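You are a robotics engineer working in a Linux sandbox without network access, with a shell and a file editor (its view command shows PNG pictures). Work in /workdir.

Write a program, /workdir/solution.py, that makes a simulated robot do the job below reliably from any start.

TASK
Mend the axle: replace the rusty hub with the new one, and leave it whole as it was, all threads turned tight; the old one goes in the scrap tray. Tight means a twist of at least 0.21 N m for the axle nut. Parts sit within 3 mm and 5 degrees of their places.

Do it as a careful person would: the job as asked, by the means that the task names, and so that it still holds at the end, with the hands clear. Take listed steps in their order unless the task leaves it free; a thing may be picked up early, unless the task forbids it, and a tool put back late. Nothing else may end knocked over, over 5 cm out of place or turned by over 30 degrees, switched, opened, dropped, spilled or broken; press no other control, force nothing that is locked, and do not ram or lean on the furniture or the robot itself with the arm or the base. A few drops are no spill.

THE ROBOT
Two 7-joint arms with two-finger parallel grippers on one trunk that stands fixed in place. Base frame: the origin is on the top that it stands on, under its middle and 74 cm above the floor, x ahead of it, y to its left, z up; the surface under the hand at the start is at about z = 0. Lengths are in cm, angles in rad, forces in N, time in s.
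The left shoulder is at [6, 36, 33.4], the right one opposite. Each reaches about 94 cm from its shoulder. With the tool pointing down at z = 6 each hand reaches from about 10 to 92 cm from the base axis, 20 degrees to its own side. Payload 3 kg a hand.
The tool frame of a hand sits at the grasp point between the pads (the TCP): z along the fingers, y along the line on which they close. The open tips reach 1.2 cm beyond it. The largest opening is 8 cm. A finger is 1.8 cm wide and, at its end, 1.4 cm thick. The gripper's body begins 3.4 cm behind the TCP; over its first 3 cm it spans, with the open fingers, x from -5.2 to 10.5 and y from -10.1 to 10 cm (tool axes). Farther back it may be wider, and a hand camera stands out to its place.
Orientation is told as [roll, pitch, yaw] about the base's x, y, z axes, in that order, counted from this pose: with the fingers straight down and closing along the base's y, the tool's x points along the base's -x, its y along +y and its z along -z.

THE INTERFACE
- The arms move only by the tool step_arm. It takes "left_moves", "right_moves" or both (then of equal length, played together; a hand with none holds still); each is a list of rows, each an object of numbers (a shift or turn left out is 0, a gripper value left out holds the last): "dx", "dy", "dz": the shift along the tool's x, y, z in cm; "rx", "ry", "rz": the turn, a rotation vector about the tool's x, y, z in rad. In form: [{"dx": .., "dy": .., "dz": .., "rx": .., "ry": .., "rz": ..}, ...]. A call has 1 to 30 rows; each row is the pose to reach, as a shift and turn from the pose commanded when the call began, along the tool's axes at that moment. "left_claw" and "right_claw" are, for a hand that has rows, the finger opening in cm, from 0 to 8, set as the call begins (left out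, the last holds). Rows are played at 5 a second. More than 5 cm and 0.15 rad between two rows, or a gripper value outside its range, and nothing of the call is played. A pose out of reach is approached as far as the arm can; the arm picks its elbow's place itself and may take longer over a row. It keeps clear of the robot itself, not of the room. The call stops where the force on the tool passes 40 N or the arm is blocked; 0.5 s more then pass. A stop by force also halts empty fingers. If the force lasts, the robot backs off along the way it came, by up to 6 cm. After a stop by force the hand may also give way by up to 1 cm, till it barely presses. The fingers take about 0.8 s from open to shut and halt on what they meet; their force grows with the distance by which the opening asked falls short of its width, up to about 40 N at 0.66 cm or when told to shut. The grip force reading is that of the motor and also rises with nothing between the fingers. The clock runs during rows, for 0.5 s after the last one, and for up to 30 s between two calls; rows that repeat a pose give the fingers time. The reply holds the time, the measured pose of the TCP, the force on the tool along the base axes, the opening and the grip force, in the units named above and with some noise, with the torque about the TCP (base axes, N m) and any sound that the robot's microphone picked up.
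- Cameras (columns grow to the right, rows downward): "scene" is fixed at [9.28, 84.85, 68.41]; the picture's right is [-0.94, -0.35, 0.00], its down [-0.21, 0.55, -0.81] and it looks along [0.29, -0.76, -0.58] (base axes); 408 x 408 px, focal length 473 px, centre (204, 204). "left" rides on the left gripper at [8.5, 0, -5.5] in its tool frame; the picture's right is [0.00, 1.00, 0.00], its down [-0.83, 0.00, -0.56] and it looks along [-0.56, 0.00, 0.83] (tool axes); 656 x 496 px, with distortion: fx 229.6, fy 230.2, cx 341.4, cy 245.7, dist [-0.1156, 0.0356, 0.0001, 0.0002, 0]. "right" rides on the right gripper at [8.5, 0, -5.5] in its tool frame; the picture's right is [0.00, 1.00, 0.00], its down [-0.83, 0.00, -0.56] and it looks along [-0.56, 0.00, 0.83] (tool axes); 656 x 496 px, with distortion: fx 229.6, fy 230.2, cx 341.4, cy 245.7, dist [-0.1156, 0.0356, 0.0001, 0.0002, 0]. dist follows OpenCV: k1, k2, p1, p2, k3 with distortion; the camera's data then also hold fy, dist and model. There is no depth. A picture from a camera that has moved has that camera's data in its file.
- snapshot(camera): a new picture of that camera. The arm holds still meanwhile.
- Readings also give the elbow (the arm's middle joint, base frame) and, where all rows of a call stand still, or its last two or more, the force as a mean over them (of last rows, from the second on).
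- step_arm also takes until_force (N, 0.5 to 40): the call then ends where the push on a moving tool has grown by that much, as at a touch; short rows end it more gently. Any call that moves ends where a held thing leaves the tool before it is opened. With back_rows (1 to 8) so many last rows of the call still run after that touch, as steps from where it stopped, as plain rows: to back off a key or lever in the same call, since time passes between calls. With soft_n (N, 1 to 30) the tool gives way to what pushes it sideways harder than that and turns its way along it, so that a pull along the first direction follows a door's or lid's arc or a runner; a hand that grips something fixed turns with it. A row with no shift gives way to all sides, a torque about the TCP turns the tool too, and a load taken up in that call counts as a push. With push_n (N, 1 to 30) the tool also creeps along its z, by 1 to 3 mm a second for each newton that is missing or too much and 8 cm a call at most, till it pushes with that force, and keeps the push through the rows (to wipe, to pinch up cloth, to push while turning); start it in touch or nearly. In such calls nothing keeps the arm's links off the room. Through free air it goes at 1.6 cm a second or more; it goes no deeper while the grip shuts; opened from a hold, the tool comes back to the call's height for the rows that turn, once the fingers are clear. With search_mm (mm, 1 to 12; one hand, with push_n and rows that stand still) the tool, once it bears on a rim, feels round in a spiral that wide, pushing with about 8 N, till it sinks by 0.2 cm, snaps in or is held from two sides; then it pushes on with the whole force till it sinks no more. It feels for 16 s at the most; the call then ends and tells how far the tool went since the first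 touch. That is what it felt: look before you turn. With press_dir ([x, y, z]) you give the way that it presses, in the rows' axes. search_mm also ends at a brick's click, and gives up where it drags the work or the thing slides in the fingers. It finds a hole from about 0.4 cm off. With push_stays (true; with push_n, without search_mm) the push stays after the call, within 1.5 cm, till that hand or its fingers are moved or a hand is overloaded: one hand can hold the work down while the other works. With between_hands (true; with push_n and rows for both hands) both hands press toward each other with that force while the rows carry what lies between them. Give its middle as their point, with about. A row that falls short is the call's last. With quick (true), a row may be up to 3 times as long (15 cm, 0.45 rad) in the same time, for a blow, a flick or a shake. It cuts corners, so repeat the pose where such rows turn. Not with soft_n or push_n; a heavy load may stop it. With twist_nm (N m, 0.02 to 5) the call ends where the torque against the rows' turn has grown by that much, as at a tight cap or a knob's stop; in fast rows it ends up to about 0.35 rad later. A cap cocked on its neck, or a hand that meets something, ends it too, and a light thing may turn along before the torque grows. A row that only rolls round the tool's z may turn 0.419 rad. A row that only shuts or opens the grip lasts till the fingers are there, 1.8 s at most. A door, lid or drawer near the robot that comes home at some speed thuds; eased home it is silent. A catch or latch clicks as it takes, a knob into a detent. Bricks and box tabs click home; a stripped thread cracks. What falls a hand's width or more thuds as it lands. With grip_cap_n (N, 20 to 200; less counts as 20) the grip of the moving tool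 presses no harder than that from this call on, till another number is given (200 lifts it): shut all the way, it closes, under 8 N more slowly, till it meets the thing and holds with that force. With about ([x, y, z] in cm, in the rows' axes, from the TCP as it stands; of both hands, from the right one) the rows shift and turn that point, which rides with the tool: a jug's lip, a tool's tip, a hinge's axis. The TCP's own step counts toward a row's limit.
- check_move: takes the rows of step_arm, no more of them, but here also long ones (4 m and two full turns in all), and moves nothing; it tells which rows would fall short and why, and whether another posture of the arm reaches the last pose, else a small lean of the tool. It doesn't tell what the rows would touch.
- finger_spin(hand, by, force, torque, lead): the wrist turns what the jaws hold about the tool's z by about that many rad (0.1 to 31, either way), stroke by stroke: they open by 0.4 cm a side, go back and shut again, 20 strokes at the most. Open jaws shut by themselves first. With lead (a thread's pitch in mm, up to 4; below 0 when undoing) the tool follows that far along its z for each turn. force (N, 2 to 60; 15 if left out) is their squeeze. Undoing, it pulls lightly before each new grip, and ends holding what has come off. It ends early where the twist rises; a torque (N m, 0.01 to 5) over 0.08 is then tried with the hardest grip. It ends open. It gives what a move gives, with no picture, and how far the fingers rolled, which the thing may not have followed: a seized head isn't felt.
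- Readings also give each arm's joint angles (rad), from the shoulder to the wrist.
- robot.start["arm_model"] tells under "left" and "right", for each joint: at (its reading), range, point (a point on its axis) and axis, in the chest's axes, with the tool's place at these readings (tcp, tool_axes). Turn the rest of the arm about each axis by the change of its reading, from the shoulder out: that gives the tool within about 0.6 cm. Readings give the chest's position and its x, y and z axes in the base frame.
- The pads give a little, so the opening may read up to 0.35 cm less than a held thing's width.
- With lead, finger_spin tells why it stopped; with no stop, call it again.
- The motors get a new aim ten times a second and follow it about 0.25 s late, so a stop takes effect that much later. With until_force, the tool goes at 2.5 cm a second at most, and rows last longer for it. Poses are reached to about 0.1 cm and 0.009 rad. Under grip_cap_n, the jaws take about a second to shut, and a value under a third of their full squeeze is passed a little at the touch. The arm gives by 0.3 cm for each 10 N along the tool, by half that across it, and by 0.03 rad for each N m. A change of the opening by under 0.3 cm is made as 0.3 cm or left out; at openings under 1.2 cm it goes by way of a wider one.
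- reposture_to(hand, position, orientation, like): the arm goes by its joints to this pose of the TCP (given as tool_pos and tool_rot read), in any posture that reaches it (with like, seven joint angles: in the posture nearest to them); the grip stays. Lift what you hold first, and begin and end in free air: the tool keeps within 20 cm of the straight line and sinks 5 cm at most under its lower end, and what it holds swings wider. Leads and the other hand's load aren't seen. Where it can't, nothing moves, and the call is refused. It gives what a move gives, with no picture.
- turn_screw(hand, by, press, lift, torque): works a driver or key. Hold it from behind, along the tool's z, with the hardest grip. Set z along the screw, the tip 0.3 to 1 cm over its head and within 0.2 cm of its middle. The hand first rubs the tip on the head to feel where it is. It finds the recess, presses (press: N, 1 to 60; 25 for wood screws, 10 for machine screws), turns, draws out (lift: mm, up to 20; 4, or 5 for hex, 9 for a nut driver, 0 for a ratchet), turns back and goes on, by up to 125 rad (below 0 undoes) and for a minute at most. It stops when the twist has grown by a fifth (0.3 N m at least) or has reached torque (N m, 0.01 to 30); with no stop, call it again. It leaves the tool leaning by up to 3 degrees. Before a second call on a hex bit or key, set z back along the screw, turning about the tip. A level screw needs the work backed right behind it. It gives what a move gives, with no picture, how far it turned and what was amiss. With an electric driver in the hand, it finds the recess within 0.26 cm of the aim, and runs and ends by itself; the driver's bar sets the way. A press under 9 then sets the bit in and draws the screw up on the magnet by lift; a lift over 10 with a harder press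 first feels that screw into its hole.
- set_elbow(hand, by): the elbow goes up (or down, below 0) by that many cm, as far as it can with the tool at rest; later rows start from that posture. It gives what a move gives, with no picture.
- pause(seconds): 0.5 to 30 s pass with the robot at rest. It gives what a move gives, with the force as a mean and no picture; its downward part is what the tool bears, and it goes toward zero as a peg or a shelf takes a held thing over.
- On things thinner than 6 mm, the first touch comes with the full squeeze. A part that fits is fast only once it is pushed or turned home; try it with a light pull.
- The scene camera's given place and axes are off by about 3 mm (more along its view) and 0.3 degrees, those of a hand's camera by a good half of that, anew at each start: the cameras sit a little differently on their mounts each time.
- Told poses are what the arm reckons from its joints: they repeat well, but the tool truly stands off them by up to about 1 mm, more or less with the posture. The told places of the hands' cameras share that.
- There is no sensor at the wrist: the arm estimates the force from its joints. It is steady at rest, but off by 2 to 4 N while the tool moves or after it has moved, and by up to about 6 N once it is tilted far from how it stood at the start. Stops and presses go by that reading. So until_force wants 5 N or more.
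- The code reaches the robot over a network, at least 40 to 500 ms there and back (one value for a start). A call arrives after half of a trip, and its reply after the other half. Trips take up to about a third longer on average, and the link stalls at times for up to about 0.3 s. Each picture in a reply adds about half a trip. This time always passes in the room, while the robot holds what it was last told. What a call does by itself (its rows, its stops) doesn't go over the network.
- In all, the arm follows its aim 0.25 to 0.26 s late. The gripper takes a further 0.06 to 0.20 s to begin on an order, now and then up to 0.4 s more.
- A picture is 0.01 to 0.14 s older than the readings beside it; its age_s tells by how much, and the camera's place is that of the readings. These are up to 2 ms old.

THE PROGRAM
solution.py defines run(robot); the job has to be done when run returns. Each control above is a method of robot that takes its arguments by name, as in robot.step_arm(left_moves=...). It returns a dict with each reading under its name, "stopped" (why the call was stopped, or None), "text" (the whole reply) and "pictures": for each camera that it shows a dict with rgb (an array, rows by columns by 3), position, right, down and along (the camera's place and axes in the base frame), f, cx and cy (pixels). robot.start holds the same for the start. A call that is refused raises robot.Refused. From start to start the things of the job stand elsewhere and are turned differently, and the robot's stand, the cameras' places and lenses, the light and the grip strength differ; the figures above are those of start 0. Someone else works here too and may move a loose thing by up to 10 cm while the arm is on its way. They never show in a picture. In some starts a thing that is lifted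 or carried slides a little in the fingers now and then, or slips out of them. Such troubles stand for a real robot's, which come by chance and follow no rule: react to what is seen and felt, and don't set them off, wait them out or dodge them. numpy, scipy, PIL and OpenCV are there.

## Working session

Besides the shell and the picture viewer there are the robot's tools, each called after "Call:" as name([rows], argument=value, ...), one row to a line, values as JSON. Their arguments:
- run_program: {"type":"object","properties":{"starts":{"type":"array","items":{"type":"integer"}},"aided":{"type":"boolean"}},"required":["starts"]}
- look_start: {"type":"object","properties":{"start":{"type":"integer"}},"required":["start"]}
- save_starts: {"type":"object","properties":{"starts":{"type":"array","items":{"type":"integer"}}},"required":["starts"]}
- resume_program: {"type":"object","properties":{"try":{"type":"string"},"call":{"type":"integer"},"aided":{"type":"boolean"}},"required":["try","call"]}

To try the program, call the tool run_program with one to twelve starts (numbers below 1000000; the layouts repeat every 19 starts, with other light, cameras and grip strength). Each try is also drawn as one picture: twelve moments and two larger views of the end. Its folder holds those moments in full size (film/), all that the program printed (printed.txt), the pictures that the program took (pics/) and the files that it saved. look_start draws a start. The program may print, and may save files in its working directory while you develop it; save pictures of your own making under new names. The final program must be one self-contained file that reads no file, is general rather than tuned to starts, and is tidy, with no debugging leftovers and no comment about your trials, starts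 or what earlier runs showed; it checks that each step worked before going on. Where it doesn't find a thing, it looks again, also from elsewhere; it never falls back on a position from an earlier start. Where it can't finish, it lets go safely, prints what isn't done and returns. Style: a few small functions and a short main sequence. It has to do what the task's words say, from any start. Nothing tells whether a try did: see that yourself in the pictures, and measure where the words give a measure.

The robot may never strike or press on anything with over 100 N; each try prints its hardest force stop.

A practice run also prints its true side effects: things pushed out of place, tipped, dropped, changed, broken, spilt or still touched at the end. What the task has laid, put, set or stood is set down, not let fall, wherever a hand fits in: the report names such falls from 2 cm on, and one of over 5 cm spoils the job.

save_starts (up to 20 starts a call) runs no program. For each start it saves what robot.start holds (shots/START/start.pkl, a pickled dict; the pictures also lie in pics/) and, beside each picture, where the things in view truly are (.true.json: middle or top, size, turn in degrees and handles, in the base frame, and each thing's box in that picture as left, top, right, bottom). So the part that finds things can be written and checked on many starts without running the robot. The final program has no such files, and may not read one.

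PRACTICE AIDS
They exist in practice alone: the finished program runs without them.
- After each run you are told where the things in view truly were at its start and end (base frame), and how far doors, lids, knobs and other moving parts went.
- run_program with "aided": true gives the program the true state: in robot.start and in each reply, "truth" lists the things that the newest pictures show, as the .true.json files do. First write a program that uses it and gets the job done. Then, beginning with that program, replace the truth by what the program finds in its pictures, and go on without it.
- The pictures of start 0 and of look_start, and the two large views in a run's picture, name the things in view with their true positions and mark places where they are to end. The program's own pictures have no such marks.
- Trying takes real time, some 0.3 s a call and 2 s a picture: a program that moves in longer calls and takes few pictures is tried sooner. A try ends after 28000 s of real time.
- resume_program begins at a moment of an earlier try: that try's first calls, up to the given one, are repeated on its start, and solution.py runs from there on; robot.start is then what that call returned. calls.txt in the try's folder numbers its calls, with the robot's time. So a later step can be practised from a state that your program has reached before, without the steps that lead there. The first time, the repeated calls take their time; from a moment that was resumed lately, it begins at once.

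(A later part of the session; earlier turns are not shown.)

```bash
cd /workdir && cat src/b_move.py && diff -r src_v8 src | head -80
```

```text
# ---------------------------------------------------------------- the arms

WRIST_MIDDLE = -0.785  # of the last joint's range
ROW_KEYS = ("dx", "dy", "dz", "rx", "ry", "rz")


def angles_of(tool):
    """Yaw, lean and roll of a hand's pose."""
    return Rotation.from_matrix(tool[:3, :3] * [-1, 1, -1]).as_euler("xyz")[::-1]


def spaced(first, change, step, turn, scale=1):
    """Three coordinates and three angles at even steps after the first ones, till they have changed by this much."""
    count = max(np.linalg.norm(change[:3] * scale) / step, np.linalg.norm(change[3:]) / turn, 1)
    return np.linspace(first, first + change, int(np.ceil(count)) + 1)[1:]


def between(start, end, step):
    """Poses of the hand on the straight way after start, up to end."""
    first, last = (np.r_[tool[:3, 3], angles_of(tool)] for tool in (start, end))
    change = np.r_[(last - first)[:3], wrapped(last - first)[3:]]
    return [tool_pose(values[:3], *values[3:]) for values in spaced(first, change, step, 0.12)]


class Hand:
    """One arm with its camera, moved by poses in the base frame: pose is the measured one, aimed the commanded."""

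    def __init__(self, robot, side):
        self.robot, self.side, self.sign = robot, side, 1 if side == "left" else -1
        self.shoulder = np.array([6.0, 36.0 * self.sign, 33.4])
        self.rest = tool_pose((32, 60 * self.sign, 48), 0.7 * self.sign)
        self.plain = tool_pose((60, 24 * self.sign, 43), 0)
        self.mount = np.zeros(6)  # how far the camera sits off its told place
        self.white = np.median(robot.start["pictures"][side]["rgb"][450:, 150:500], (0, 1))  # the gripper's body
        self.heard = []
        self.note(robot.start)

    def note(self, reply):
        roll, lean, yaw = reply[f"{self.side}_tool_rot"]
        self.aimed = self.pose = tool_pose(reply[f"{self.side}_tool_pos"], yaw, lean, roll)
        self.opening, self.elbow = reply[f"{self.side}_opening"], np.array(reply[f"{self.side}_elbow"])
        self.joints = np.array(reply[f"{self.side}_joint angles"])
        self.stopped = reply.get("stopped") or ""
        self.heard += [line for line in reply.get("text", "").splitlines() if line.startswith("heard")]

    def look(self):
        picture = self.robot.snapshot(camera=self.side)["pictures"][self.side]
        return View(picture, self.opening, self.mount, self.white / self.white[1])

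    def span(self, points):
        """How far out from the shoulder these points lie."""
        return np.linalg.norm((points - self.shoulder)[..., :2], axis=-1)

    def outside(self, points, lean):
        """How far these points lie outside the space in which the hand works well at this lean."""
        x, y, span = points[..., 0], points[..., 1], self.span(points)
        behind_trunk = (22 + 0.3 * abs(y) - x) * (self.sign * y < 0)
        return np.max([33 - 26 * lean - span, span - 72, behind_trunk], 0).clip(0)

    def yaw_at(self, point, twist=0.0):
        """The hand's yaw at this point with the last joint at this angle."""
        return heading(point - self.shoulder) + self.sign * twist

    def on_edge(self, point, lean):
        """The pose that holds a part, gripped at this lean, level towards the other arm.

        One finger is above the other, so that the part's weight cannot swivel it.
        """
        return tool_pose(point, -self.sign * lean, 0, -self.sign * np.pi / 2)

    def twist_at(self, tool):
        """The last joint's angle at this pose."""
        turn = self.sign * (angles_of(tool)[0] - self.yaw_at(tool[:3, 3]))
        return WRIST_MIDDLE + wrapped(turn - WRIST_MIDDLE)

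    def wrist_at(self, tool):
        """Where the forearm ends at this pose."""
        behind = moved(tool, (0, 0, -21))
        inward = np.cross(tool[:3, 2], np.cross(self.shoulder - behind, tool[:3, 2]))
        return behind + 8.8 * inward / np.linalg.norm(inward)

    def stretch(self, tool):
        return np.linalg.norm(self.wrist_at(tool) - self.shoulder)

    def strain(self, tool):
        """How awkward a pose is.

        The elbow may be folded or stretched, the wrist straight, the hand far round, or the arm close to the robot.
        """
        arm, twist = self.wrist_at(tool) - self.shoulder, self.twist_at(tool)
        reach, outward = self.stretch(tool), arm[:2] / np.linalg.norm(arm[:2])
        slope = np.arcsin(arm[2] / reach) - np.arccos(np.clip((reach ** 2 + 475) / (78.6 * reach), -1, 1)) - 0.21
        bend = tool[:3, 2] @ np.r_[np.sin(slope) * outward, -np.cos(slope)]
        line = np.linspace(self.shoulder, moved(tool, (0, 0, -21)))[:, :2]
        to_trunk, to_other_arm = (np.linalg.norm(line - spot, axis=1).min() for spot in (0, (6, -36 * self.sign)))
        return (0.3 * max(0, 28 - reach, reach - 64) + 6 * max(0, 0.3 - bend) + 3 * max(0, 18 - to_trunk)
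                + max(0, 25 - to_other_arm) + 3 * max(0, abs(twist - WRIST_MIDDLE) - 2.2)
                + 0.5 * abs(twist) + 0.2 * abs(twist - self.joints[6]))

    def balls(self, tool, opening):
        """Centres and radii of balls that cover the fingers, the body, the camera and the wrist."""
        half, wrist = opening / 2, self.wrist_at(tool)
        across = np.cross(UP, wrist - self.shoulder) / self.span(wrist)
        balls = np.array([(0, half + 0.7, 0.3, 0.9), (0, half + 1.0, -1.3, 1.2), (0, half + 1.8, -3, 1.4),
                          (0, 0, -6.2, 2.8), (0, 3.6, -6.2, 2.8), (0, 7.3, -6.2, 2.8), (0, 6.5, -8.5, 3.4),
                          (-3, 0, -5.6, 2.3), (-3, 3.5, -5.6, 2.3), (-3, 7, -5.6, 2.3), (4.5, 0, -6, 2.6),
                          (1.6, 8.7, -4.9, 1.6), (-1.2, 8.7, -4.9, 1.6), (1.6, 5.6, -4.9, 1.6),
                          (8.3, 1.5, -5.7, 2.4), (0, 0, -13, 5.5), (0, 0, -19, 6), (0, 0, -25, 6)])
        balls = np.unique(np.vstack([balls, balls * [1, -1, 1, 1]]), axis=0)
        centres = np.vstack([moved(tool, balls[:, :3]), wrist + np.outer([-8, 0, 8], across)])
        return centres, np.r_[balls[:, 3], 6, 6, 6]

    def route(self, target, step, turn=0.12):
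        """Poses on an arc round the shoulder, up to the target; the hand turns the way that the wrist can."""
        first, last = (np.r_[self.span(tool[:3, 3]), self.yaw_at(tool[:3, 3]), tool[2, 3], angles_of(tool)]
                       for tool in (self.aimed, target))
        change = last - first
        change[1] = wrapped(change[1])
        twist = self.joints[6] + wrapped(self.twist_at(self.aimed) - self.joints[6])
        halfway = change[1] + self.sign * (WRIST_MIDDLE - twist)
        change[3] = halfway + wrapped(change[3] - halfway)
        return [tool_pose(np.r_[self.shoulder[:2] + span * np.array([np.cos(swing), np.sin(swing)]), z], *angles)
                for span, swing, z, *angles in spaced(first, change, step, turn, [1, max(first[0], last[0]), 1])]

    def moves(self, path):
        rows = [difference(np.eye(4), np.linalg.inv(self.aimed) @ tool) for tool in path]
        return {f"{self.side}_moves": [dict(zip(ROW_KEYS, map(float, row))) for row in rows]}

    def reaches(self, target, above):
        """Whether the arm gets above the target and from there down to it."""
        path = self.route(shifted(target, above * UP), 25, 0.8) + [target]
        return "every row is in reach" in self.robot.check_move(**self.moves(path))["text"]

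    def play(self, path, **options):
        """Play poses as rows. Returns False if the arm stopped on the way."""
        for first in range(0, len(path), 24):
            rows = between(self.aimed, path[first], 4.5) + path[first + 1:first + 24]
            if len(rows) > 28:
                raise Setback("the arm did not get there")
            self.note(self.robot.step_arm(**self.moves(rows), **options))
            if "left the tool" in self.stopped:
                raise Setback("it slipped out of the fingers")
            if self.stopped:
                return False
            if np.linalg.norm(difference(self.pose, rows[-1])[:3]) < 0.25:
                self.aimed = blend(rows[-1], self.pose, 0.3)
        return True

    def go(self, *stations, step=4.0, slack=1.5):
        """Move through free air, slowly at the end."""
        path = [tool for a, b in zip((self.aimed,) + stations, stations) for tool in between(a, b, step)]
        paces = [max(np.linalg.norm((path[-1] - tool)[:3, 3]) / 2 - 1, 1) for tool in path]
        path = [tool for a, b, pace in zip([self.aimed] + path, path, paces) for tool in between(a, b, pace)]
        if not self.play(path + path[-1:]):
            raise Setback(f"the arm was stopped ({self.stopped})")
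        if np.linalg.norm(difference(self.pose, stations[-1])[:3]) > slack:
            raise Setback("the arm did not get there")

    def aim(self, target):
        """Go to a pose close by, as exactly as the arm can."""
        for slack in (0.07, 0.11, 0.11):
            if np.linalg.norm(difference(self.pose, target) * [1, 1, 0.3, 4, 4, 2]) > slack:
                self.go(target, step=1.0, slack=0.7)

    def raise_elbow(self):
        """Bring the elbow back up if it has swung out to a side."""
        sideways = np.cross(UP, self.wrist_at(self.pose) - self.shoulder)
        if abs((self.elbow - self.shoulder) @ sideways) > 9 * np.linalg.norm(sideways):
            self.note(self.robot.set_elbow(hand=self.side, by=20))

    def tangled(self):
        return abs(self.joints[2]) > 1.4 or abs(self.joints[4]) > 1.9

    def untangle(self):
        """Take a plain posture high above the table, at a place where the upper arm stands straight up."""
        self.rise(max(self.plain[2, 3] - self.pose[2, 3], 0.1), step=4.0)
        with suppress(Setback):
            self.go(*self.route(self.plain, 4.0))
        with suppress(self.robot.Refused):
            self.note(self.robot.reposture_to(hand=self.side, position=self.plain[:3, 3].tolist(),
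                                              orientation=[0, 0, 0], like=[0, 0, 0, 1.8, 0, 1.35, 0]))

    def back_off(self, shift):
        """Let go of something high above the table, draw back by this shift and go to rest."""
        self.jaws(8)
        self.go(shifted(self.aimed, shift), slack=np.inf)
        self.go(*self.route(self.rest, 4.0))

    def rise(self, height, step=2.0):
        """Go straight up by this much, or as far as the arm reaches."""
        self.go(shifted(self.aimed, height * UP), step=step, slack=np.inf)

    def feel(self, height, step=0.3):
        """Go straight up or down to this height, or till something is in the way. Returns True in that case."""
        path = between(self.aimed, shifted(self.aimed, (height - self.aimed[2, 3]) * UP), step)
        return not self.play(path + path[-1:], until_force=8)

    def press(self, force, rows=2, **options):
        """Push straight down with this force."""
        down = self.pose[:3, :3].T @ -UP
        self.play([self.aimed] * rows, push_n=force, press_dir=[float(v) for v in down], **options)
        self.aimed = self.pose

    def jaws(self, opening):
        if abs(min(opening, 8) - self.opening) > 0.3:
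            self.play([self.aimed], **{f"{self.side}_claw": float(min(opening, 8))})

    def spin(self, way, goal, **options):
        """Turn the nut between the fingers some way down (1) or up (-1) its thread. Returns True at the goal."""
        self.note(self.robot.finger_spin(hand=self.side, by=25 * way, force=30, lead=1.5 * way, **options))
        if self.stopped and goal not in self.stopped:
            raise Setback(f"it does not turn as it should ({self.stopped})")
        return bool(self.stopped)

    def tug(self):
        """Grip and pull lightly. Returns True if the thing comes along, else lets go of it."""
        start = self.aimed
        self.jaws(0)
        if not self.feel(start[2, 3] + 0.8, 0.1):
            return True
        self.jaws(self.opening + 1.6)
        self.aim(start)
        return False
diff -r src_v8/a_see.py src/a_see.py
372c372
<     The unseen space beside the table counts as taken, and so does that beside and behind bulky things: they may overhang.
---
>     Unseen space counts as taken off the table, and beside and behind bulky things, which may overhang.
diff -r src_v8/b_move.py src/b_move.py
152c152
<         """Move through free air."""
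---
>         """Move through free air, slowly at the end."""
153a154,155
>         paces = [max(np.linalg.norm((path[-1] - tool)[:3, 3]) / 2 - 1, 1) for tool in path]
>         path = [tool for a, b, pace in zip([self.aimed] + path, path, paces) for tool in between(a, b, pace)]
diff -r src_v8/d_job.py src/d_job.py
275,278c275,282
<         """Turn the held nut down its thread till it is tight."""
<         self.held, self.bench["nut"] = None, self.bench.seat("nut")
<         if not any(self.hand.spin(1, "rose to the torque", torque=TIGHT) for _ in range(SPINS)):
<             raise Setback("it does not get tight")
---
>         """Turn the held nut down its thread till it is tight, with the fingertips clear of the spacer."""
>         hand, seat = self.hand, self.bench.seat("nut")
>         self.held, self.bench["nut"] = None, seat
>         for _ in range(SPINS):
>             if hand.spin(1, "rose to the torque", torque=TIGHT):
>                 return
>             hand.rise(max(seat[2, 3] + PARTS["nut"].grip + 0.4 - hand.pose[2, 3], 0))
>         raise Setback("it does not get tight")
```

Call:
run_program(starts=[212,213,214,215,216,217,218,219,220,221,222,223], aided=false)

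```text
start 212: the program ran to its end; ended at 720 s after 212 calls; force stops 0; side effects: none; picture: runs/048_start212/film.png
truly, at the start (base frame, cm): new hub middle [24.3, 32.6, 2.6], turned -122.0 degrees; dust cap middle [30.0, 9.0, 13.7], turned -90.0 degrees; rusty hub middle [30.0, 9.0, 8.8], turned -90.0 degrees; scrap tray top [41.4, -12.4, 0.4], turned -96.0 degrees; wheel hub leaflet middle [52.3, 32.9, 13.3], turned -85.0 degrees; scrap tray middle [41.4, -12.4, 1.8], turned -96.0 degrees; rust loosener can middle [63.0, -34.0, 11.0], turned -110.0 degrees
truly, at the end (base frame, cm): new hub middle [30.0, 9.0, 8.8], turned -179.0 degrees; dust cap middle [30.0, 9.0, 13.7], turned -79.0 degrees; rusty hub middle [41.3, -12.5, 3.0], turned -78.0 degrees; scrap tray top [41.4, -12.4, 0.4], turned -96.0 degrees; scrap tray middle [41.4, -12.4, 1.8], turned -96.0 degrees; wheel hub leaflet middle [52.3, 32.9, 13.3], turned -85.0 degrees
The axle is mended.

start 213: the program ran to its end; ended at 706 s after 198 calls; force stops 0; side effects: none; picture: runs/048_start213/film.png
truly, at the start (base frame, cm): new hub middle [38.5, 22.7, 2.6], turned 46.0 degrees; dust cap middle [35.0, 4.0, 13.7], turned -90.0 degrees; rusty hub middle [35.0, 4.0, 8.8], turned -90.0 degrees; scrap tray top [31.2, -23.7, 0.4], turned -57.0 degrees; rust loosener can middle [68.0, -39.0, 11.0], turned -110.0 degrees; brake cleaner can middle [69.0, -48.0, 9.8], turned -78.0 degrees; wheel hub leaflet middle [59.4, 27.6, 13.3], turned -88.0 degrees; oil bottle middle [68.0, -69.0, 11.2], turned -82.0 degrees
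truly, at the end (base frame, cm): new hub middle [35.0, 4.0, 8.8], turned 91.0 degrees; dust cap middle [35.0, 4.0, 13.7], turned -101.0 degrees; rusty hub middle [31.3, -23.8, 3.0], turned 9.0 degrees; scrap tray top [31.2, -23.7, 0.4], turned -57.0 degrees; scrap tray middle [31.2, -23.7, 1.8], turned -57.0 degrees; wheel hub leaflet middle [59.4, 27.6, 13.3], turned -88.0 degrees
The axle is mended.

start 214: the program ran to its end; ended at 844 s after 255 calls; force stops 0; side effects: none; picture: runs/048_start214/film.png
truly, at the start (base frame, cm): new hub middle [44.6, 18.3, 2.6], turned -105.0 degrees; dust cap middle [27.6, 6.4, 13.7], turned -135.0 degrees; rusty hub middle [27.6, 6.4, 8.8], turned -135.0 degrees; scrap tray top [24.2, -17.2, 0.4], turned -100.0 degrees; washer fluid pitcher middle [40.4, 58.7, 7.5], turned -130.0 degrees; wheel hub leaflet middle [63.6, 4.7, 13.3], turned -133.0 degrees
truly, at the end (base frame, cm): new hub middle [27.6, 6.3, 8.8], turned -46.0 degrees; dust cap middle [27.6, 6.4, 13.7], turned -124.0 degrees; rusty hub middle [24.0, -17.1, 3.0], turned -146.0 degrees; scrap tray top [24.2, -17.2, 0.4], turned -100.0 degrees; scrap tray middle [24.2, -17.2, 1.8], turned -100.0 degrees; wheel hub leaflet middle [63.6, 4.7, 13.3], turned -133.0 degrees; rust loosener can middle [20.5, -47.4, 11.0], turned -155.0 degrees; brake cleaner can middle [14.8, -54.4, 9.8], turned -123.0 degrees
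spacer: it slipped out of the fingers
The axle is mended.

start 215: the program ran to its end; ended at 720 s after 211 calls; force stops 0; side effects: none; picture: runs/048_start215/film.png
truly, at the start (base frame, cm): new hub middle [35.5, 29.2, 2.6], turned -89.0 degrees; dust cap middle [30.0, 9.0, 13.7], turned -90.0 degrees; rusty hub middle [30.0, 9.0, 8.8], turned -90.0 degrees; scrap tray top [25.2, -15.8, 0.4], turned -60.0 degrees; wheel hub leaflet middle [57.4, 33.7, 13.3], turned -96.0 degrees; rust loosener can middle [63.0, -34.0, 11.0], turned -110.0 degrees; brake cleaner can middle [64.0, -43.0, 9.8], turned -78.0 degrees
truly, at the end (base frame, cm): new hub middle [30.0, 9.0, 8.8], turned -89.0 degrees; dust cap middle [30.0, 9.0, 13.7], turned -101.0 degrees; rusty hub middle [25.2, -15.9, 3.0], turned -148.0 degrees; scrap tray top [25.2, -15.8, 0.4], turned -60.0 degrees; scrap tray middle [25.2, -15.8, 1.8], turned -60.0 degrees; wheel hub leaflet middle [57.4, 33.7, 13.3], turned -96.0 degrees
The axle is mended.

start 216: the program ran to its end; ended at 689 s after 201 calls; force stops 0; side effects: none; picture: runs/048_start216/film.png
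truly, at the start (base frame, cm): new hub middle [29.5, 34.3, 2.6], turned 39.0 degrees; dust cap middle [30.0, 9.0, 13.7], turned -90.0 degrees; rusty hub middle [30.0, 9.0, 8.8], turned -90.0 degrees; scrap tray top [35.9, -15.4, 0.4], turned -102.0 degrees; wheel hub leaflet middle [55.4, 32.7, 13.3], turned -94.0 degrees; scrap tray middle [35.9, -15.4, 1.8], turned -102.0 degrees
truly, at the end (base frame, cm): new hub middle [30.0, 9.0, 8.8], turned 2.0 degrees; dust cap middle [30.0, 9.0, 13.7], turned -79.0 degrees; rusty hub middle [36.0, -15.3, 3.0], turned -79.0 degrees; scrap tray top [35.9, -15.4, 0.4], turned -102.0 degrees; scrap tray middle [35.9, -15.4, 1.8], turned -102.0 degrees; wheel hub leaflet middle [55.4, 32.7, 13.3], turned -94.0 degrees
The axle is mended.

start 217: the program ran to its end; ended at 782 s after 235 calls; force stops 0; side effects: none; picture: runs/048_start217/film.png
truly, at the start (base frame, cm): new hub middle [17.5, 20.6, 2.6], turned 36.0 degrees; dust cap middle [35.0, 14.0, 13.7], turned -90.0 degrees; rusty hub middle [35.0, 14.0, 8.8], turned -90.0 degrees; scrap tray top [32.5, -15.8, 0.4], turned -91.0 degrees; wheel hub leaflet middle [61.5, 40.9, 13.3], turned -83.0 degrees; rust loosener can middle [68.0, -29.0, 11.0], turned -110.0 degrees
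truly, at the end (base frame, cm): new hub middle [35.0, 14.0, 8.8], turned 91.0 degrees; dust cap middle [35.0, 14.0, 13.7], turned -38.0 degrees; rusty hub middle [32.6, -15.8, 3.0], turned -147.0 degrees; scrap tray top [32.5, -15.8, 0.4], turned -91.0 degrees; scrap tray middle [32.5, -15.8, 1.8], turned -91.0 degrees; wheel hub leaflet middle [61.5, 40.9, 13.3], turned -83.0 degrees
spacer: it is no longer there
The axle is mended.

start 218: the program ran to its end; ended at 804 s after 233 calls; force stops 0; side effects: none; picture: runs/048_start218/film.png
truly, at the start (base frame, cm): new hub middle [33.5, 40.9, 2.6], turned 100.0 degrees; dust cap middle [30.0, 19.0, 13.7], turned -90.0 degrees; rusty hub middle [30.0, 19.0, 8.8], turned -90.0 degrees; scrap tray top [19.9, -10.1, 0.4], turned -121.0 degrees; wheel hub leaflet middle [56.3, 30.8, 13.3], turned -89.0 degrees; rust loosener can middle [63.0, -24.0, 11.0], turned -110.0 degrees
truly, at the end (base frame, cm): new hub middle [30.0, 19.0, 8.8], turned -2.0 degrees; thrust spacer middle [29.9, 19.0, 11.9], turned -81.0 degrees; axle nut middle [30.0, 19.0, 13.0], turned 62.0 degrees; dust cap middle [30.0, 19.0, 13.7], turned -102.0 degrees; rusty hub middle [19.8, -10.1, 3.0], turned -55.0 degrees; scrap tray top [19.9, -10.1, 0.4], turned -121.0 degrees; wheel hub leaflet middle [56.3, 30.8, 13.3], turned -89.0 degrees; scrap tray middle [19.9, -10.1, 1.8], turned -121.0 degrees
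The axle is mended.

start 219: the program ran to its end; ended at 761 s after 217 calls; force stops 0; side effects: none; picture: runs/048_start219/film.png
truly, at the start (base frame, cm): new hub middle [15.7, 11.3, 2.6], turned 114.0 degrees; dust cap middle [35.0, 4.0, 13.7], turned -90.0 degrees; rusty hub middle [35.0, 4.0, 8.8], turned -90.0 degrees; rust loosener can middle [68.0, -39.0, 11.0], turned -110.0 degrees; brake cleaner can middle [69.0, -48.0, 9.8], turned -78.0 degrees; wheel hub leaflet middle [53.1, 39.7, 13.3], turned -76.0 degrees; oil bottle middle [68.0, -69.0, 11.2], turned -82.0 degrees
truly, at the end (base frame, cm): new hub middle [35.0, 4.0, 8.8], turned 91.0 degrees; dust cap middle [35.0, 4.0, 13.7], turned -101.0 degrees; rusty hub middle [27.0, -25.4, 3.0], turned -11.0 degrees; scrap tray top [27.1, -25.7, 0.4], turned -72.0 degrees; scrap tray middle [27.1, -25.7, 1.8], turned -72.0 degrees; wheel hub leaflet middle [53.1, 39.7, 13.3], turned -76.0 degrees
The axle is mended.

start 220: the program ran to its end; ended at 2323 s after 358 calls; force stops 2, the hardest at 72 N; side effects: none; picture: runs/048_start220/film.png
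truly, at the start (base frame, cm): new hub middle [32.0, 32.1, 2.6], turned 7.0 degrees; dust cap middle [35.0, 14.0, 13.7], turned -90.0 degrees; rusty hub middle [35.0, 14.0, 8.8], turned -90.0 degrees; scrap tray top [24.1, -15.2, 0.4], turned -120.0 degrees; wheel hub leaflet middle [58.5, 48.4, 13.3], turned -89.0 degrees; rust loosener can middle [68.0, -29.0, 11.0], turned -110.0 degrees; brake cleaner can middle [69.0, -38.0, 9.8], turned -78.0 degrees
truly, at the end (base frame, cm): new hub middle [35.0, 14.0, 8.8], turned 88.0 degrees; dust cap middle [35.0, 14.0, 13.7], turned -12.0 degrees; rusty hub middle [24.3, -15.2, 3.0], turned -147.0 degrees; scrap tray top [24.1, -15.2, 0.4], turned -120.0 degrees; scrap tray middle [24.1, -15.2, 1.8], turned -120.0 degrees; wheel hub leaflet middle [58.5, 48.4, 13.3], turned -89.0 degrees
nut: it does not turn as it should (the force on the tool passed its limit at 72 N (the readings are from after the stop); the commanded pose is now the measured one)
The axle is mended.

start 221: the program ran to its end; ended at 804 s after 252 calls; force stops 1, the hardest at 40 N; side effects: none; picture: runs/048_start221/film.png
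truly, at the start (base frame, cm): new hub middle [38.2, 48.4, 2.6], turned 155.0 degrees; dust cap middle [35.0, 14.0, 13.7], turned -90.0 degrees; rusty hub middle [35.0, 14.0, 8.8], turned -90.0 degrees; scrap tray top [22.5, -9.5, 0.4], turned -84.0 degrees; wheel hub leaflet middle [60.0, 42.1, 13.3], turned -92.0 degrees; rust loosener can middle [68.0, -29.0, 11.0], turned -110.0 degrees
truly, at the end (base frame, cm): new hub middle [35.0, 14.0, 8.8], turned 0.0 degrees; dust cap middle [35.0, 14.0, 13.7], turned -66.0 degrees; rusty hub middle [22.5, -9.5, 3.0], turned -57.0 degrees; scrap tray top [22.5, -9.5, 0.4], turned -84.0 degrees; scrap tray middle [22.5, -9.5, 1.8], turned -84.0 degrees; wheel hub leaflet middle [60.0, 42.1, 13.3], turned -92.0 degrees
spacer: the arm was stopped (stopped in row 15 (left hand): the force on the tool passed its limit at 40 N (the readings are from after the stop); the commanded pose is now the measured one)
The axle is mended.

start 222: the program ran to its end; ended at 777 s after 225 calls; force stops 0; side effects: none; picture: runs/048_start222/film.png
truly, at the start (base frame, cm): new hub middle [28.2, 31.8, 2.6], turned 18.0 degrees; dust cap middle [35.0, 9.0, 13.7], turned -90.0 degrees; rusty hub middle [35.0, 9.0, 8.8], turned -90.0 degrees; scrap tray top [23.8, -14.3, 0.4], turned -68.0 degrees; wheel hub leaflet middle [56.0, 25.6, 13.3], turned -84.0 degrees; rust loosener can middle [68.0, -34.0, 11.0], turned -110.0 degrees; scrap tray middle [23.8, -14.3, 1.8], turned -68.0 degrees
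truly, at the end (base frame, cm): new hub middle [35.0, 9.0, 8.8], turned -2.0 degrees; dust cap middle [35.0, 9.0, 13.7], turned -78.0 degrees; rusty hub middle [24.0, -14.3, 3.0], turned -56.0 degrees; scrap tray top [23.8, -14.3, 0.4], turned -68.0 degrees; wheel hub leaflet middle [56.0, 25.6, 13.3], turned -84.0 degrees; scrap tray middle [23.8, -14.3, 1.8], turned -68.0 degrees
The axle is mended.

start 223: the program ran to its end; ended at 724 s after 225 calls; force stops 0; side effects: none; picture: runs/048_start223/film.png
truly, at the start (base frame, cm): new hub middle [38.1, 27.4, 2.6], turned 88.0 degrees; dust cap middle [35.0, 9.0, 13.7], turned -90.0 degrees; rusty hub middle [35.0, 9.0, 8.8], turned -90.0 degrees; scrap tray top [31.8, -19.7, 0.4], turned -77.0 degrees; wheel hub leaflet middle [57.0, 28.6, 13.3], turned -91.0 degrees; rust loosener can middle [68.0, -34.0, 11.0], turned -110.0 degrees; scrap tray middle [31.8, -19.7, 1.8], turned -77.0 degrees
truly, at the end (base frame, cm): new hub middle [35.0, 9.0, 8.8], turned 91.0 degrees; dust cap middle [35.0, 9.0, 13.7], turned -79.0 degrees; rusty hub middle [31.7, -19.7, 3.0], turned -10.0 degrees; scrap tray top [31.8, -19.7, 0.4], turned -77.0 degrees; wheel hub leaflet middle [57.0, 28.6, 13.3], turned -91.0 degrees; scrap tray middle [31.8, -19.7, 1.8], turned -77.0 degrees
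The axle is mended.
```

```bash
cd /workdir && ls runs/048_start220 && cat runs/048_start220/printed.txt && wc -l runs/048_start220/calls.txt && cut -c1-210 runs/048_start220/calls.txt | grep -n -i "spin" 
```

```text
calls.txt
film
film.png
pics
printed.txt
solution.py
nut: it does not turn as it should (the force on the tool passed its limit at 72 N (the readings are from after the stop); the commanded pose is now the measured one)
The axle is mended.
358 runs/048_start220/calls.txt
56:56 168.0 s finger_spin
57:57 230.9 s finger_spin
58:58 291.7 s finger_spin
194:194 602.5 s finger_spin
196:196 668.3 s finger_spin
198:198 695.6 s finger_spin
211:211 786.9 s finger_spin
212:212 848.7 s finger_spin
213:213 908.6 s finger_spin
221:221 988.4 s finger_spin
223:223 1054.5 s finger_spin
225:225 1081.3 s finger_spin
237:237 1131.4 s finger_spin
263:263 1245.4 s finger_spin
264:264 1308.2 s finger_spin
265:265 1354.6 s finger_spin
274:274 1436.5 s finger_spin
276:276 1502.7 s finger_spin
278:278 1528.8 s finger_spin
290:290 1604.8 s finger_spin
291:291 1668.2 s finger_spin
295:295 1733.2 s finger_spin
304:304 1813.4 s finger_spin
306:306 1879.9 s finger_spin
308:308 1905.9 s finger_spin
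320:320 1992.7 s finger_spin
321:321 2055.1 s finger_spin
322:322 2116.2 s finger_spin
331:331 2196.4 s finger_spin
333:333 2262.3 s finger_spin
335:335 2288.0 s finger_spin
```

```bash
cd /workdir && cat runs/048_start221/printed.txt && cut -c1-260 runs/048_start221/calls.txt | sed -n 1,12p && grep -n -i "limit" runs/048_start221/calls.txt | cut -c1-400; grep -n -i "limit" runs/048_start220/calls.txt | cut -c1-400
```

```text
spacer: the arm was stopped (stopped in row 15 (left hand): the force on the tool passed its limit at 40 N (the readings are from after the stop); the commanded pose is now the measured one)
The axle is mended.
1 5.4 s step_arm
2 6.2 s step_arm
3 6.4 s check_move
4 8.4 s step_arm
5 8.6 s snapshot
6 8.8 s check_move
7 12.4 s step_arm
8 12.5 s snapshot
9 12.8 s check_move
10 17.0 s step_arm
11 17.1 s snapshot
12 17.4 s check_move
```

View /workdir/runs/048_start220/film.png

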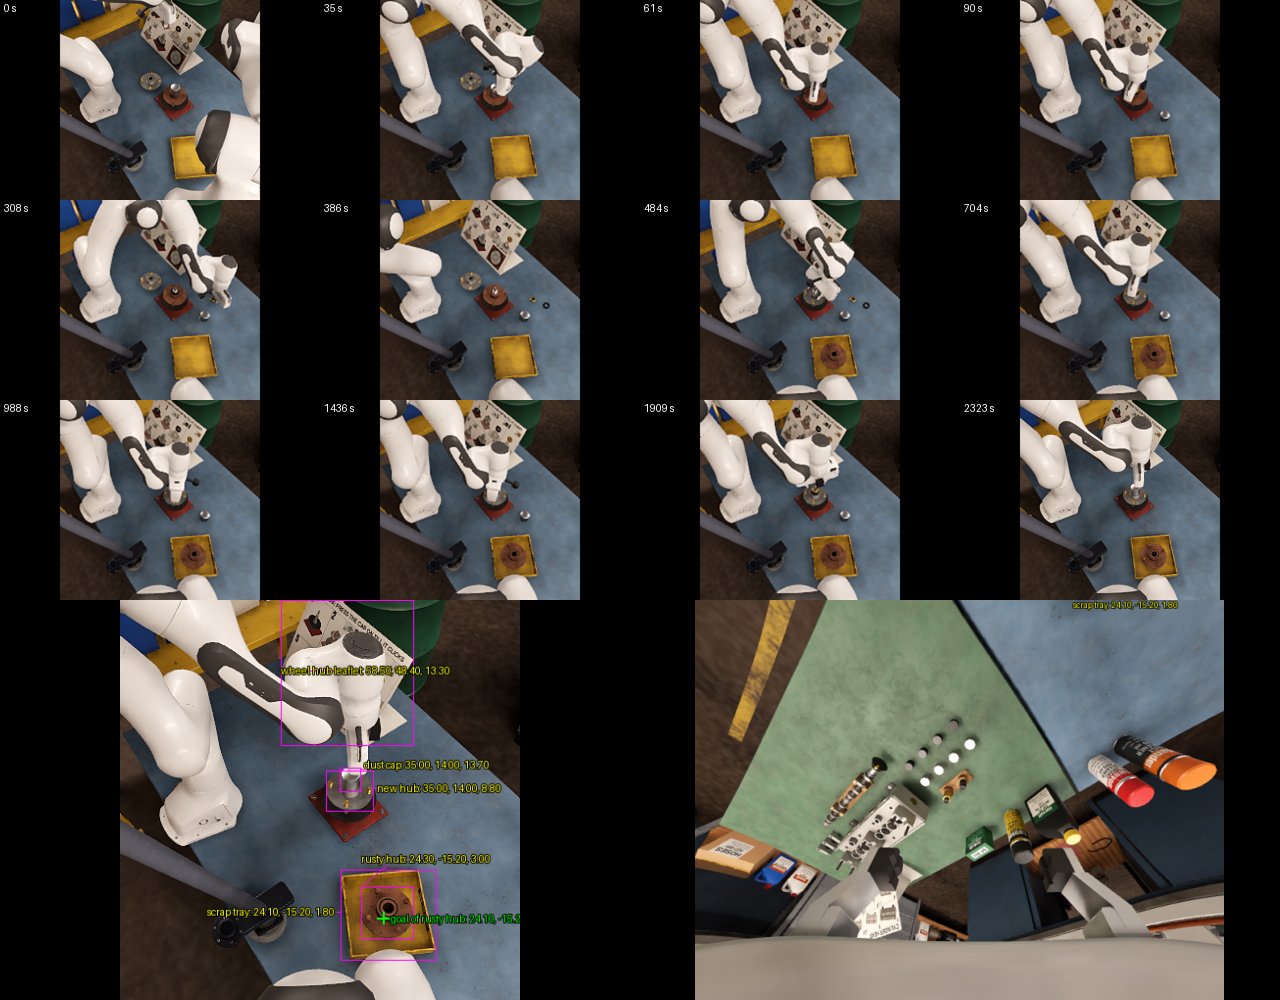

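```bash
cd /workdir && cat src/c_bench.py && cat src/z_debug.py && cat lg.sh sm.sh ev.sh && ./mk.sh src/z_debug.py
```

```text
# ---------------------------------------------------------------- what is where

Part = namedtuple("Part", "seat grip height lean either_way")
HUB = Part(seat=6.2, grip=4.75, height=5.2, lean=0.65, either_way=False)  # the lean keeps the palm off the axle
PARTS = {"cap": Part(11.5, 2.7, 4.4, 0.0, False), "nut": Part(12.3, 1.4, 1.4, 0.0, False),
         "spacer": Part(11.4, 1.38, 0.9, 0.0, True), "rusty hub": HUB._replace(either_way=True), "new hub": HUB}
LEAST_MATCH = {"cap": 0.42, "nut": 0.47, "spacer": 0.42, "rusty hub": 0.3, "new hub": 0.4, "tray": 0.5}
AXLE_TIP, THREAD_START, TRAY_FLOOR = 15.2, 13.3, 0.4
LEANS = (-0.4, 0.9)  # as far as the hand can lean close to the table
TABLE = grid(np.arange(0, 80, 0.5), np.arange(-55, 70, 0.5), [0.0])


def middle(name, place):
    return moved(place, max(solid.high for solid in SHAPES[name].solids) / 2 * UP)


def hull(name, place, count=None):
    """Points on the corners of a thing, or of its first so many solids."""
    return moved(place, np.vstack([corners(solid) for solid in SHAPES[name].solids[:count]]))


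def radius_of(name):
    return np.ptp(hull(name, pose())[:, 0]) / 2


def width(name, grip):
    """How wide a part is between the fingers, when it lies like this in the hand's frame."""
    return np.ptp(hull(name, grip, 1)[:, 1])


def gripped(name, grip, opening):
    """Whether the fingers have the opening that goes with this grip."""
    return abs(opening - width(name, grip)) < 0.4 + 0.11 * width(name, grip)


def resting(name, place, spot):
    """A thing that is turned like this, let down with its middle over the spot."""
    return shifted(place, spot - np.r_[middle(name, place)[:2], hull(name, place)[:, 2].min()])


def tilt_of(place):
    return np.arccos(np.clip(place[2, 2], -1, 1))


def upright(place):
    return tilt_of(place) < 0.12


def propped(place):
    """Whether a part that is turned like this needs something to lean on."""
    return abs(np.sin(2 * tilt_of(place))) > 0.24


def upended(name, place):
    return place @ pose(2 * middle(name, pose()), (np.pi, 0, 0))


def levelled(name, place):
    """A thing turned about its middle till it stands or lies level, the way it would tip."""
    tilt, axis = np.pi / 2 * np.digitize(tilt_of(place), (1.2, 1.95)), np.cross(UP, place[:3, 2])
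    level = pose(turn=(tilt - tilt_of(place)) * axis / max(np.linalg.norm(axis), 1e-9)) @ place
    level = shifted(level, middle(name, place) - middle(name, level))
    return upended(name, level) if tilt > 2 and name == "spacer" else level


def settled(name, place):
    """How a part comes to rest when it is let go on a level top."""
    return resting(name, levelled(name, place), np.r_[middle(name, place)[:2], hull(name, place)[:, 2].min()])


def rests(name):
    """The ways in which a thing may lie, each with its middle over the origin."""
    ways = [pose(turn=yaw * UP) for yaw in np.arange(0, SHAPES[name].period + 0.01, 0.13)]
    tilts = [(0.25, 8), (0.5, 12), (0.8, 12), (np.pi / 2, 24)]
    if name == "cap" or "hub" in name:
        tilts.append((np.pi, 1))
    if name in PARTS:
        ways += [pose(turn=yaw * UP) @ pose(turn=(0, tilt, 0)) for tilt, count in tilts for yaw in around(count)]
    return [resting(name, way, np.zeros(3)) for way in ways]


def lean_for(name, tilt):
    """How far the hand may have to lean to take a part that was let go at this tilt."""
    return PARTS[name].lean if tilt < 0.6 else LEANS[1]


def closing_lines(name, place):
    """The directions in which the fingers can close on a part: across its axis, or else on its ends."""
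    axis, slope = place[:3, 2], np.sin(tilt_of(place))
    if slope < (0.7 if "hub" in name else 0.12):
        period = 0 if name == "rusty hub" and axis[2] < 0 else SHAPES[name].period
        lines = ring(1, 0, np.arange(0, 6.28, period or np.pi / 8)) @ place[:3, :3].T
        return lines if "hub" in name else lines * [1, 1, 0]
    across = np.cross(UP, axis) / slope
    return [across, -across] + [axis, -axis] * int(slope > 0.97 and name in ("nut", "spacer"))


def grasps(name, place):
    """The hand's poses for taking a part, and their merits.

    The best are those from which it can be fitted at once, then those from which it can be turned most nearly upright.
    """
    part, tilt, axis, tools, merits = PARTS[name], tilt_of(place), place[:3, 2], [], []
    along = part.grip if tilt < np.pi / 2 else max(part.height - part.grip - 0.45, 0)
    point = moved(place, (part.height / 2 if np.sin(tilt) > 0.65 and "hub" not in name else along) * UP)
    bottom, period = hull(name, place)[:, 2].min(), np.pi if part.either_way or "hub" in name else 2 * np.pi
    for line in closing_lines(name, place):
        plumb = tool_pose(point, heading(line) - np.pi / 2, 0, np.arcsin(line[2]))
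        ahead = np.arctan2(-axis @ plumb[:3, 0], -axis @ plumb[:3, 2])
        fitting = np.clip(wrapped(part.lean + ahead, period), *LEANS)
        for lean in (fitting, *np.linspace(*LEANS, 6)):
            tip = 1.2 * np.cos(lean) + 0.9 * abs(np.sin(lean))
            tools.append(shifted(plumb @ pose(turn=(0, lean, 0)), max(0, bottom + tip + 0.18 - point[2]) * UP))
            askew = abs(wrapped(lean - ahead - np.mean(LEANS), period)) - np.ptp(LEANS) / 2
            askew = np.pi / 2 if abs(line @ axis) > 0.5 else max(askew, 0)
            merits.append(-8 * askew - 4 * (abs(wrapped(lean - ahead - part.lean, period)) > 0.001) - 5 * abs(line[2]))
    return tools, merits - np.max(merits)


class Bench(dict):
    """The places of the things of the job, by name, and the room around them."""

    room = None

    def others(self, *names):
        return {name: place for name, place in self.items() if name not in names}

    def over_axle(self, point, within=2.0):
        return "axle" in self and np.hypot(*(point - self["axle"][:3, 3])[:2]) < within and point[2] > HUB.seat - 0.5

    def on_axle(self, name):
        return self.over_axle(middle(name, self[name]))

    def stack(self):
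        return ["axle"] + [name for name in PARTS if name in self and self.on_axle(name)]

    def seat(self, name):
        return self["axle"] @ pose(PARTS[name].seat * UP)

    def seated(self, name):
        return np.linalg.norm(difference(self[name], self.seat(name))[:3]) < 0.3 and upright(self[name])

    def in_tray(self, name):
        points = moved(np.linalg.inv(self["tray"]), hull(name, self[name]))
        return abs(points[:, :2]).max() < 9.2 and points[:, 2].min() < 1

    def hidden(self, name, eye):
        """Whether the other things hide most of a part from the eye."""
        return unhidden(skin_of(name, self[name]), eye, self.others(name)).mean() < 0.5

    def gone(self, name, view):
        """Whether a picture from close by shows the bare table in a loose part's place."""
        close = np.linalg.norm(view.eye - self[name][:3, 3]) < 50
        return close and not self.on_axle(name) and colour_share(name, self[name], [view], colour="table") > 0.9

    def ledges(self, name):
        """Where a thing can come to lie: on the bare table, on the other things and along the axle."""
        things, spots = self.others(name), [TABLE[self.room.bare_around(TABLE) > 0.5]]
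        if name not in PARTS:
            return spots[0]
        for other, place in things.items():
            for solid in SHAPES[other].solids:
                if solid.radius > 2 and solid.bore < 0:
                    steps = np.arange(-solid.radius - 1.5, solid.radius + 1.6, 0.5)
                    top = moved(place, grid(steps, steps, [solid.high]))
                    spots.append(top[distance_to({other: place}, top) < 1.5])
        spots, half, steps = np.concatenate(spots), PARTS[name].height / 2, np.arange(-1.2, 1.3, 0.4)
        threaded = moved(self["axle"], grid(steps, steps, np.arange(PARTS[name].seat, AXLE_TIP + 0.1, 0.3)))
        return np.vstack([spots[distance_to(things, spots + half * UP) > 0.8 * half], threaded])

    def possible(self, name, place):
        """Whether a thing can lie like this: borne by the table or the other things, and sunk into none of them."""
        points, core, others = hull(name, place), middle(name, place), self.others(name)
        gap, height = distance_to(others, points).min(), points[:, 2].min()
        borne = gap < 0.8 or (height < 0.6 and not propped(place))
        free = abs(place[2, 2]) > 0.99 or distance_to(others, core[None])[0] > 0.35 * PARTS[name].height
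        return min(gap, height) > -0.45 and (self.over_axle(core) or (borne and free))

    def refine(self, name, place, views, reach):
        """Move a thing from this place to where it matches the pictures. Returns how well it does, and the place."""
        things, steps = self | {name: place}, np.arange(-reach, reach + 0.01, 0.125)
        shifts, spread = grid(steps, steps, [0.0]), (0.3, 0.08, 0.0)
        if not upright(place):
            spread = (0.3, 0.3, 0.1 if propped(place) else 0.01)
        elif self.over_axle(place[:3, 3], 0.5):
            shifts, spread = grid([0.0], [0.0], steps), (0.1, 0.2, 0.03)
            things[name] = best_turn(name, things, views)
        things[name] = best_shift(name, things, views, shifts)
        things[name] = best_turn(name, things, views)
        things |= fit([name], things, views, spread)
        match = edge_share(name, things, views) * min(colour_share(name, things[name], views) / 0.5, 1)
        match -= max(0, shows_through(name, things[name], self.others(name), views) - 0.3)
        return match, things[name] if propped(things[name]) else levelled(name, things[name])

    def measure(self, name, views, reach):
        """Correct a thing's place from pictures. Returns False if it isn't within reach of where it was."""
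        match, place = self.refine(name, self[name], views, reach)
        if match < (0.28 if upright(place) else 0.17):
            return False
        self[name] = place
        return True

    def measure_axle(self, view, *without):
        """Correct the axle's place for the arm's present posture."""
        self.update(fit([name for name in self.stack() if name not in without], self, [view], (0.08, 0.02, 0.0)))

    def guesses(self, name, views, last, tried):
        """Untried spots where these pictures suggest a missing thing, the likeliest first."""
        spots, ways = self.ledges(name), rests(name)
        around_it, within = ring(radius_of(name) + 2, 0, around(8)), ring(radius_of(name) / 2, 0.5, around(8))
        scores, counts = np.zeros((2, len(spots)))
        for view in views:
            ground = Room.open_ground(view, self)
            seen = self.room.in_sight(spots, view.eye) & (share([view.read(ground, spots[:, None] + around_it)]) > 0.4)
            likely = seen & (colour_share(name, ways[0], [view], spots) > 0.1)
            if likely.any():
                strange = 1 - share([view.read(ground, spots[likely, None] + within)])
                scores[likely] += np.max([matches(name, way, spots[likely], [view]) for way in ways], 0) * (1 + strange)
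            counts += seen
        scores *= (1 + np.exp(-np.linalg.norm((spots - last)[:, :2], axis=1) / 12)) / (counts + 0.5)
        for spot in spots[np.argsort(-scores)[:np.sum(scores > 0.2)]]:
            if all(np.hypot(*(spot - other)[:2]) > 2.5 for other in tried):
                tried.append(spot)
                yield spot

    def stands_out(self, name, place, views):
        """How much of a thing at this place shows its colour where no other thing could show it."""
        layers = [view.layers[SHAPES[name].colour] & ~Room.open_ground(view, self).astype(bool) for view in views]
        return share([view.read(layer, skin_of(name, place)) for view, layer in zip(views, layers)])

    def recognise(self, name, near, views):
        """Work out how a missing thing would lie near this point. Returns how well that matches, and the place."""
        spots = self.ledges(name)
        spots = spots[np.linalg.norm((spots - near)[:, :2], axis=1) < 3]
        spots = (spots[:, None] + grid([0, 0.25], [0, 0.25], [0])).reshape(-1, 3)
        likely = search(name, rests(name), spots, views) if len(spots) else []
        guesses = [guess for guess in likely if not propped(guess)][:5]
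        for guess in guesses[:1] + [guess for guess in likely if propped(guess)][:2]:
            loose = fit([name], self | {name: guess}, views, (1, 1, 0.2), reaches=radius_of(name) * np.r_[4, 3, 2, 1])
            guesses += [loose[name]] + [upended(name, loose[name])] * ("hub" in name)
        match, place = 0, None
        for guess in guesses:
            score, guess = self.refine(name, guess, views, 0.25)
            if name == "nut" and side_match(name, guess, views) < 0:
                guess = upended(name, guess)
            score += side_match(name, guess, views) + 0.2 * self.stands_out(name, guess, views)
            score += 0.12 * (name == "cap" and lying(guess)) - 0.08 * propped(guess)
            score -= 0.25 * (name in PARTS and not self.possible(name, guess))
            if score > match:
                match, place = score, guess
        return match, place


# ======== debug wrapper (not part of the final program)
import pickle, time as _time
np.set_printoptions(precision=2, suppress=True, linewidth=220)
_NM = {'dust cap': 'cap', 'axle nut': 'nut', 'thrust spacer': 'spacer', 'rusty hub': 'rusty hub', 'new hub': 'new hub', 'scrap tray': 'tray'}
_LOG, _DEPTH, _S, _STACK = open("log.txt", "w", buffering=1), [0], dict(t=0, n=0, truth={}, job=None, shots=[]), []
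def _log(*a): print(f"{_S['n']:3d} {_S['t']:6.1f}" + "  " * _DEPTH[0], *a, file=_LOG)
class _Counting:
    def __init__(s, r): s._r, s.start = r, r.start
    def __getattr__(s, k):
        def call(**a): _S['n'] += 1; return getattr(s._r, k)(**a)
        return call
class _Robot:
    def __init__(s, r): s._r, s.start, s.Refused = _Counting(r), r.start, r.Refused
    def __getattr__(s, k):
        def call(**a):
            hook = globals().get("_HOOK")
            r = hook(s._r, k, a) if hook else getattr(s._r, k)(**a)
            _S['t'] = r.get('time', _S['t']); j = _S['job']; sd = j.hand.side
            for t in r.get('truth') or []:
                if t['name'] in _NM and k == 'snapshot': _S['truth'][_NM[t['name']]] = t
            if k == 'snapshot':
                p = dict(r['pictures'][a['camera']]); h = j.hand
                pickle.dump(dict(pic={q: v for q, v in p.items() if q != 'rgb'}, png=cv2.imencode('.png', p['rgb'])[1], truth=r.get('truth'), things=dict(j.bench), mount=h.mount.copy(), white=h.white / h.white[1], opening=h.opening, tool=h.pose, held=j.held, grip=j.grip, stack=list(_STACK), who=_S.get('who'), side=sd, studs=j.studs, group=_S.get('group')), open(f"v{_S['n']:03d}.pkl", "wb"))
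                _log("snapshot")
            elif k == 'check_move':
                if "every row is in reach" not in r['text']: _log("check: NO", r['text'].split("\n")[-1][:130])
            else:
                ex = [l[:60] for l in r['text'].split("\n") if l.startswith(("heard", "fingers rolled")) or ("out of reach" in l and k != 'set_elbow')]
                o = {q: (len(v) if q.endswith('moves') else v) for q, v in a.items() if q not in ("press_dir", "hand", "force", "lead", "position", "orientation", "like")}
                _log(k[:4] + ('R' if sd == 'right' else ''), *[f"{q[-5:]}={v:.3g}" for q, v in o.items()], np.array(r[sd + '_tool_pos']), np.array(r[sd + '_tool_rot']), 'F', np.array(r[sd + '_wrist_force']).round(), 'op', r[sd + '_opening'], *(['q', np.array(r[sd + '_joint angles']).round(1)] if k != 'step_arm' or len(a.get(sd + '_moves', [])) > 12 else []), *ex, (r['stopped'] or '').split('hand): ')[-1][:60])
            return r
        return call
def _vs(name):
    j, t = _S['job'], _S['truth'].get(name)
    if name not in j.bench: return f"(true {t.get('centre')} tilt {t.get('tilt')})" if t else ''
    p = j.bench[name]; m = middle(name, p)
    o = f"at {m} yaw {np.degrees(heading(p[:3, 0])):.0f} tilt {np.degrees(tilt_of(p)):.0f}"
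    if t: o += f" ERR {m - (t.get('centre') or t['top'])} true tilt {t.get('tilt')} yaw {t['yaw']}"
    return o
def _wrap(cls, name):
    f = getattr(cls, name)
    def g(self, *a, **k):
        if cls is Job: _S['job'] = self
        j = _S['job']; who = a[0] if a and isinstance(a[0], str) else j.held
        if name == 'look_round': _S['group'] = (_S['n'], a[0])
        if who and name in ('find', 'take', 'check'): _S['who'] = who
        if name not in ('measure', 'measure_grip', 'measure_axle', 'look_round', 'refine', 'travel', 'lift', 'guesses', 'recognise', 'release', 'carry'): _log(">", name, who or '', _vs(who) if name in ('take',) else '')
        _DEPTH[0] += 1; _STACK.append(name); before = j.bench.get('axle'); g0 = j.grip
        try: r = f(self, *a, **k)
        except (Setback, GiveUp) as e:
            if not hasattr(e, 'told'): _log("SETBACK", e); e.told = 1
            raise
        finally: _DEPTH[0] -= 1; _STACK.pop()
        if name == 'refine': _S['match'] = r[0]
        if name == 'refine' and 'measure' not in _STACK: _S.setdefault('refs', []).append(f"{r[0]:.2f}/{np.degrees(tilt_of(r[1])):.0f}")
        if name in ('recognise', 'survey'): _log("refines", *a[1:2], *_S.pop('refs', []), *([f"=> {r[0]:.2f}", middle(who, r[1]) if r[0] else '', len(a[2])] if name == 'recognise' else []))
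        if name == 'measure': _log("measure", who, r, f"m={_S['match']:.2f}", _vs(who))
        if name == 'measure_grip': _log("grip", who, r, f"e={edge_share(who, j.bench, [a[0]]):.2f}", 'change', difference(g0, j.grip), _vs(who))
        if name in ('measure_axle', 'calibrate'): _log("axle", j.bench['axle'][:3, 3], difference(before, j.bench['axle'])[:3], j.hand.mount if name == 'calibrate' else '')
        if name in ('take_off', 'scrap', 'put_on', 'find'): _log("<", name, who, r, _vs(who), f"cpu {_time.process_time():.0f}")
        return r
    g.__name__ = name; setattr(cls, name, g)
for _n in "survey calibrate measure measure_axle measure_grip refine recognise look_round travel lift check find take carry release set_down slide_on press_home recover take_off scrap put_on turn_over".split():
    for _c in (Job, Bench):
        if hasattr(_c, _n): _wrap(_c, _n)
_run = run
def run(robot):
    try: _run(_Robot(robot))
    finally: _log("END cpu", _time.process_time())
#!/bin/sh
# lg.sh run [grep -v pattern]: condensed log
grep -v "snapshot\|> release\|> carry\|_claw=[1-9]" /workdir/runs/$1/log.txt | sed 's/  */ /g; s/\[ /[/g; s/ \]/]/g; s/the force on the tool changed.*/TOUCH/; s/left hand would fall short: //; s/step moves/m/' | cut -c1-${2:-170}
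#!/bin/sh
# sm.sh run [width]: events only
grep "SETBACK\|PRACTICE\|refines\|< \|False\|check: NO\|repo \|heard: \(thud\|crack\|clat\)\|out of reach\|END" /workdir/runs/$1/log.txt | grep -v "< take_off .* True\|< put_on .* True\|< scrap .* True\|slipped" | sed 's/  */ /g; s/\[ /[/g; s/ \]/]/g; s/ cpu [0-9]*$//; s/true tilt/T/; s/ yaw [-0-9.]*//g; s/^ *\([0-9]*\) [0-9.]* /\1 /; s/\(refines \[[^]]*\]\).* =>/\1 =>/; s/hand would fall short.*(row [0-9]*://; s/PRACTICE //' | awk '/check: NO/{n++; if(n>1) next} !/check: NO/{n=0} NR>1{print}' | cut -c1-${2:-120}
#!/bin/sh
# ev.sh run: grasps, set-downs and finds
grep "SETBACK\|PRACTICE\|< find\|False\|_claw=0 \|grip \|repo " /workdir/runs/$1/log.txt | grep -v "< take_off\|< put_on" | sed 's/  */ /g; s/\[ /[/g; s/ \]/]/g; s/ cpu [0-9]*$//; s/true tilt/T/; s/ yaw [-0-9.]*//g; s/^ *\([0-9]*\) [0-9.]* /\1 /; s/step\(R*\) moves=1 _claw=0/GRASP\1/; s/ F \[.*\] op/ op/; s/ change \[[^]]*\]//; s/ None at//' | cut -c1-${2:-110}
1480 solution.py
```

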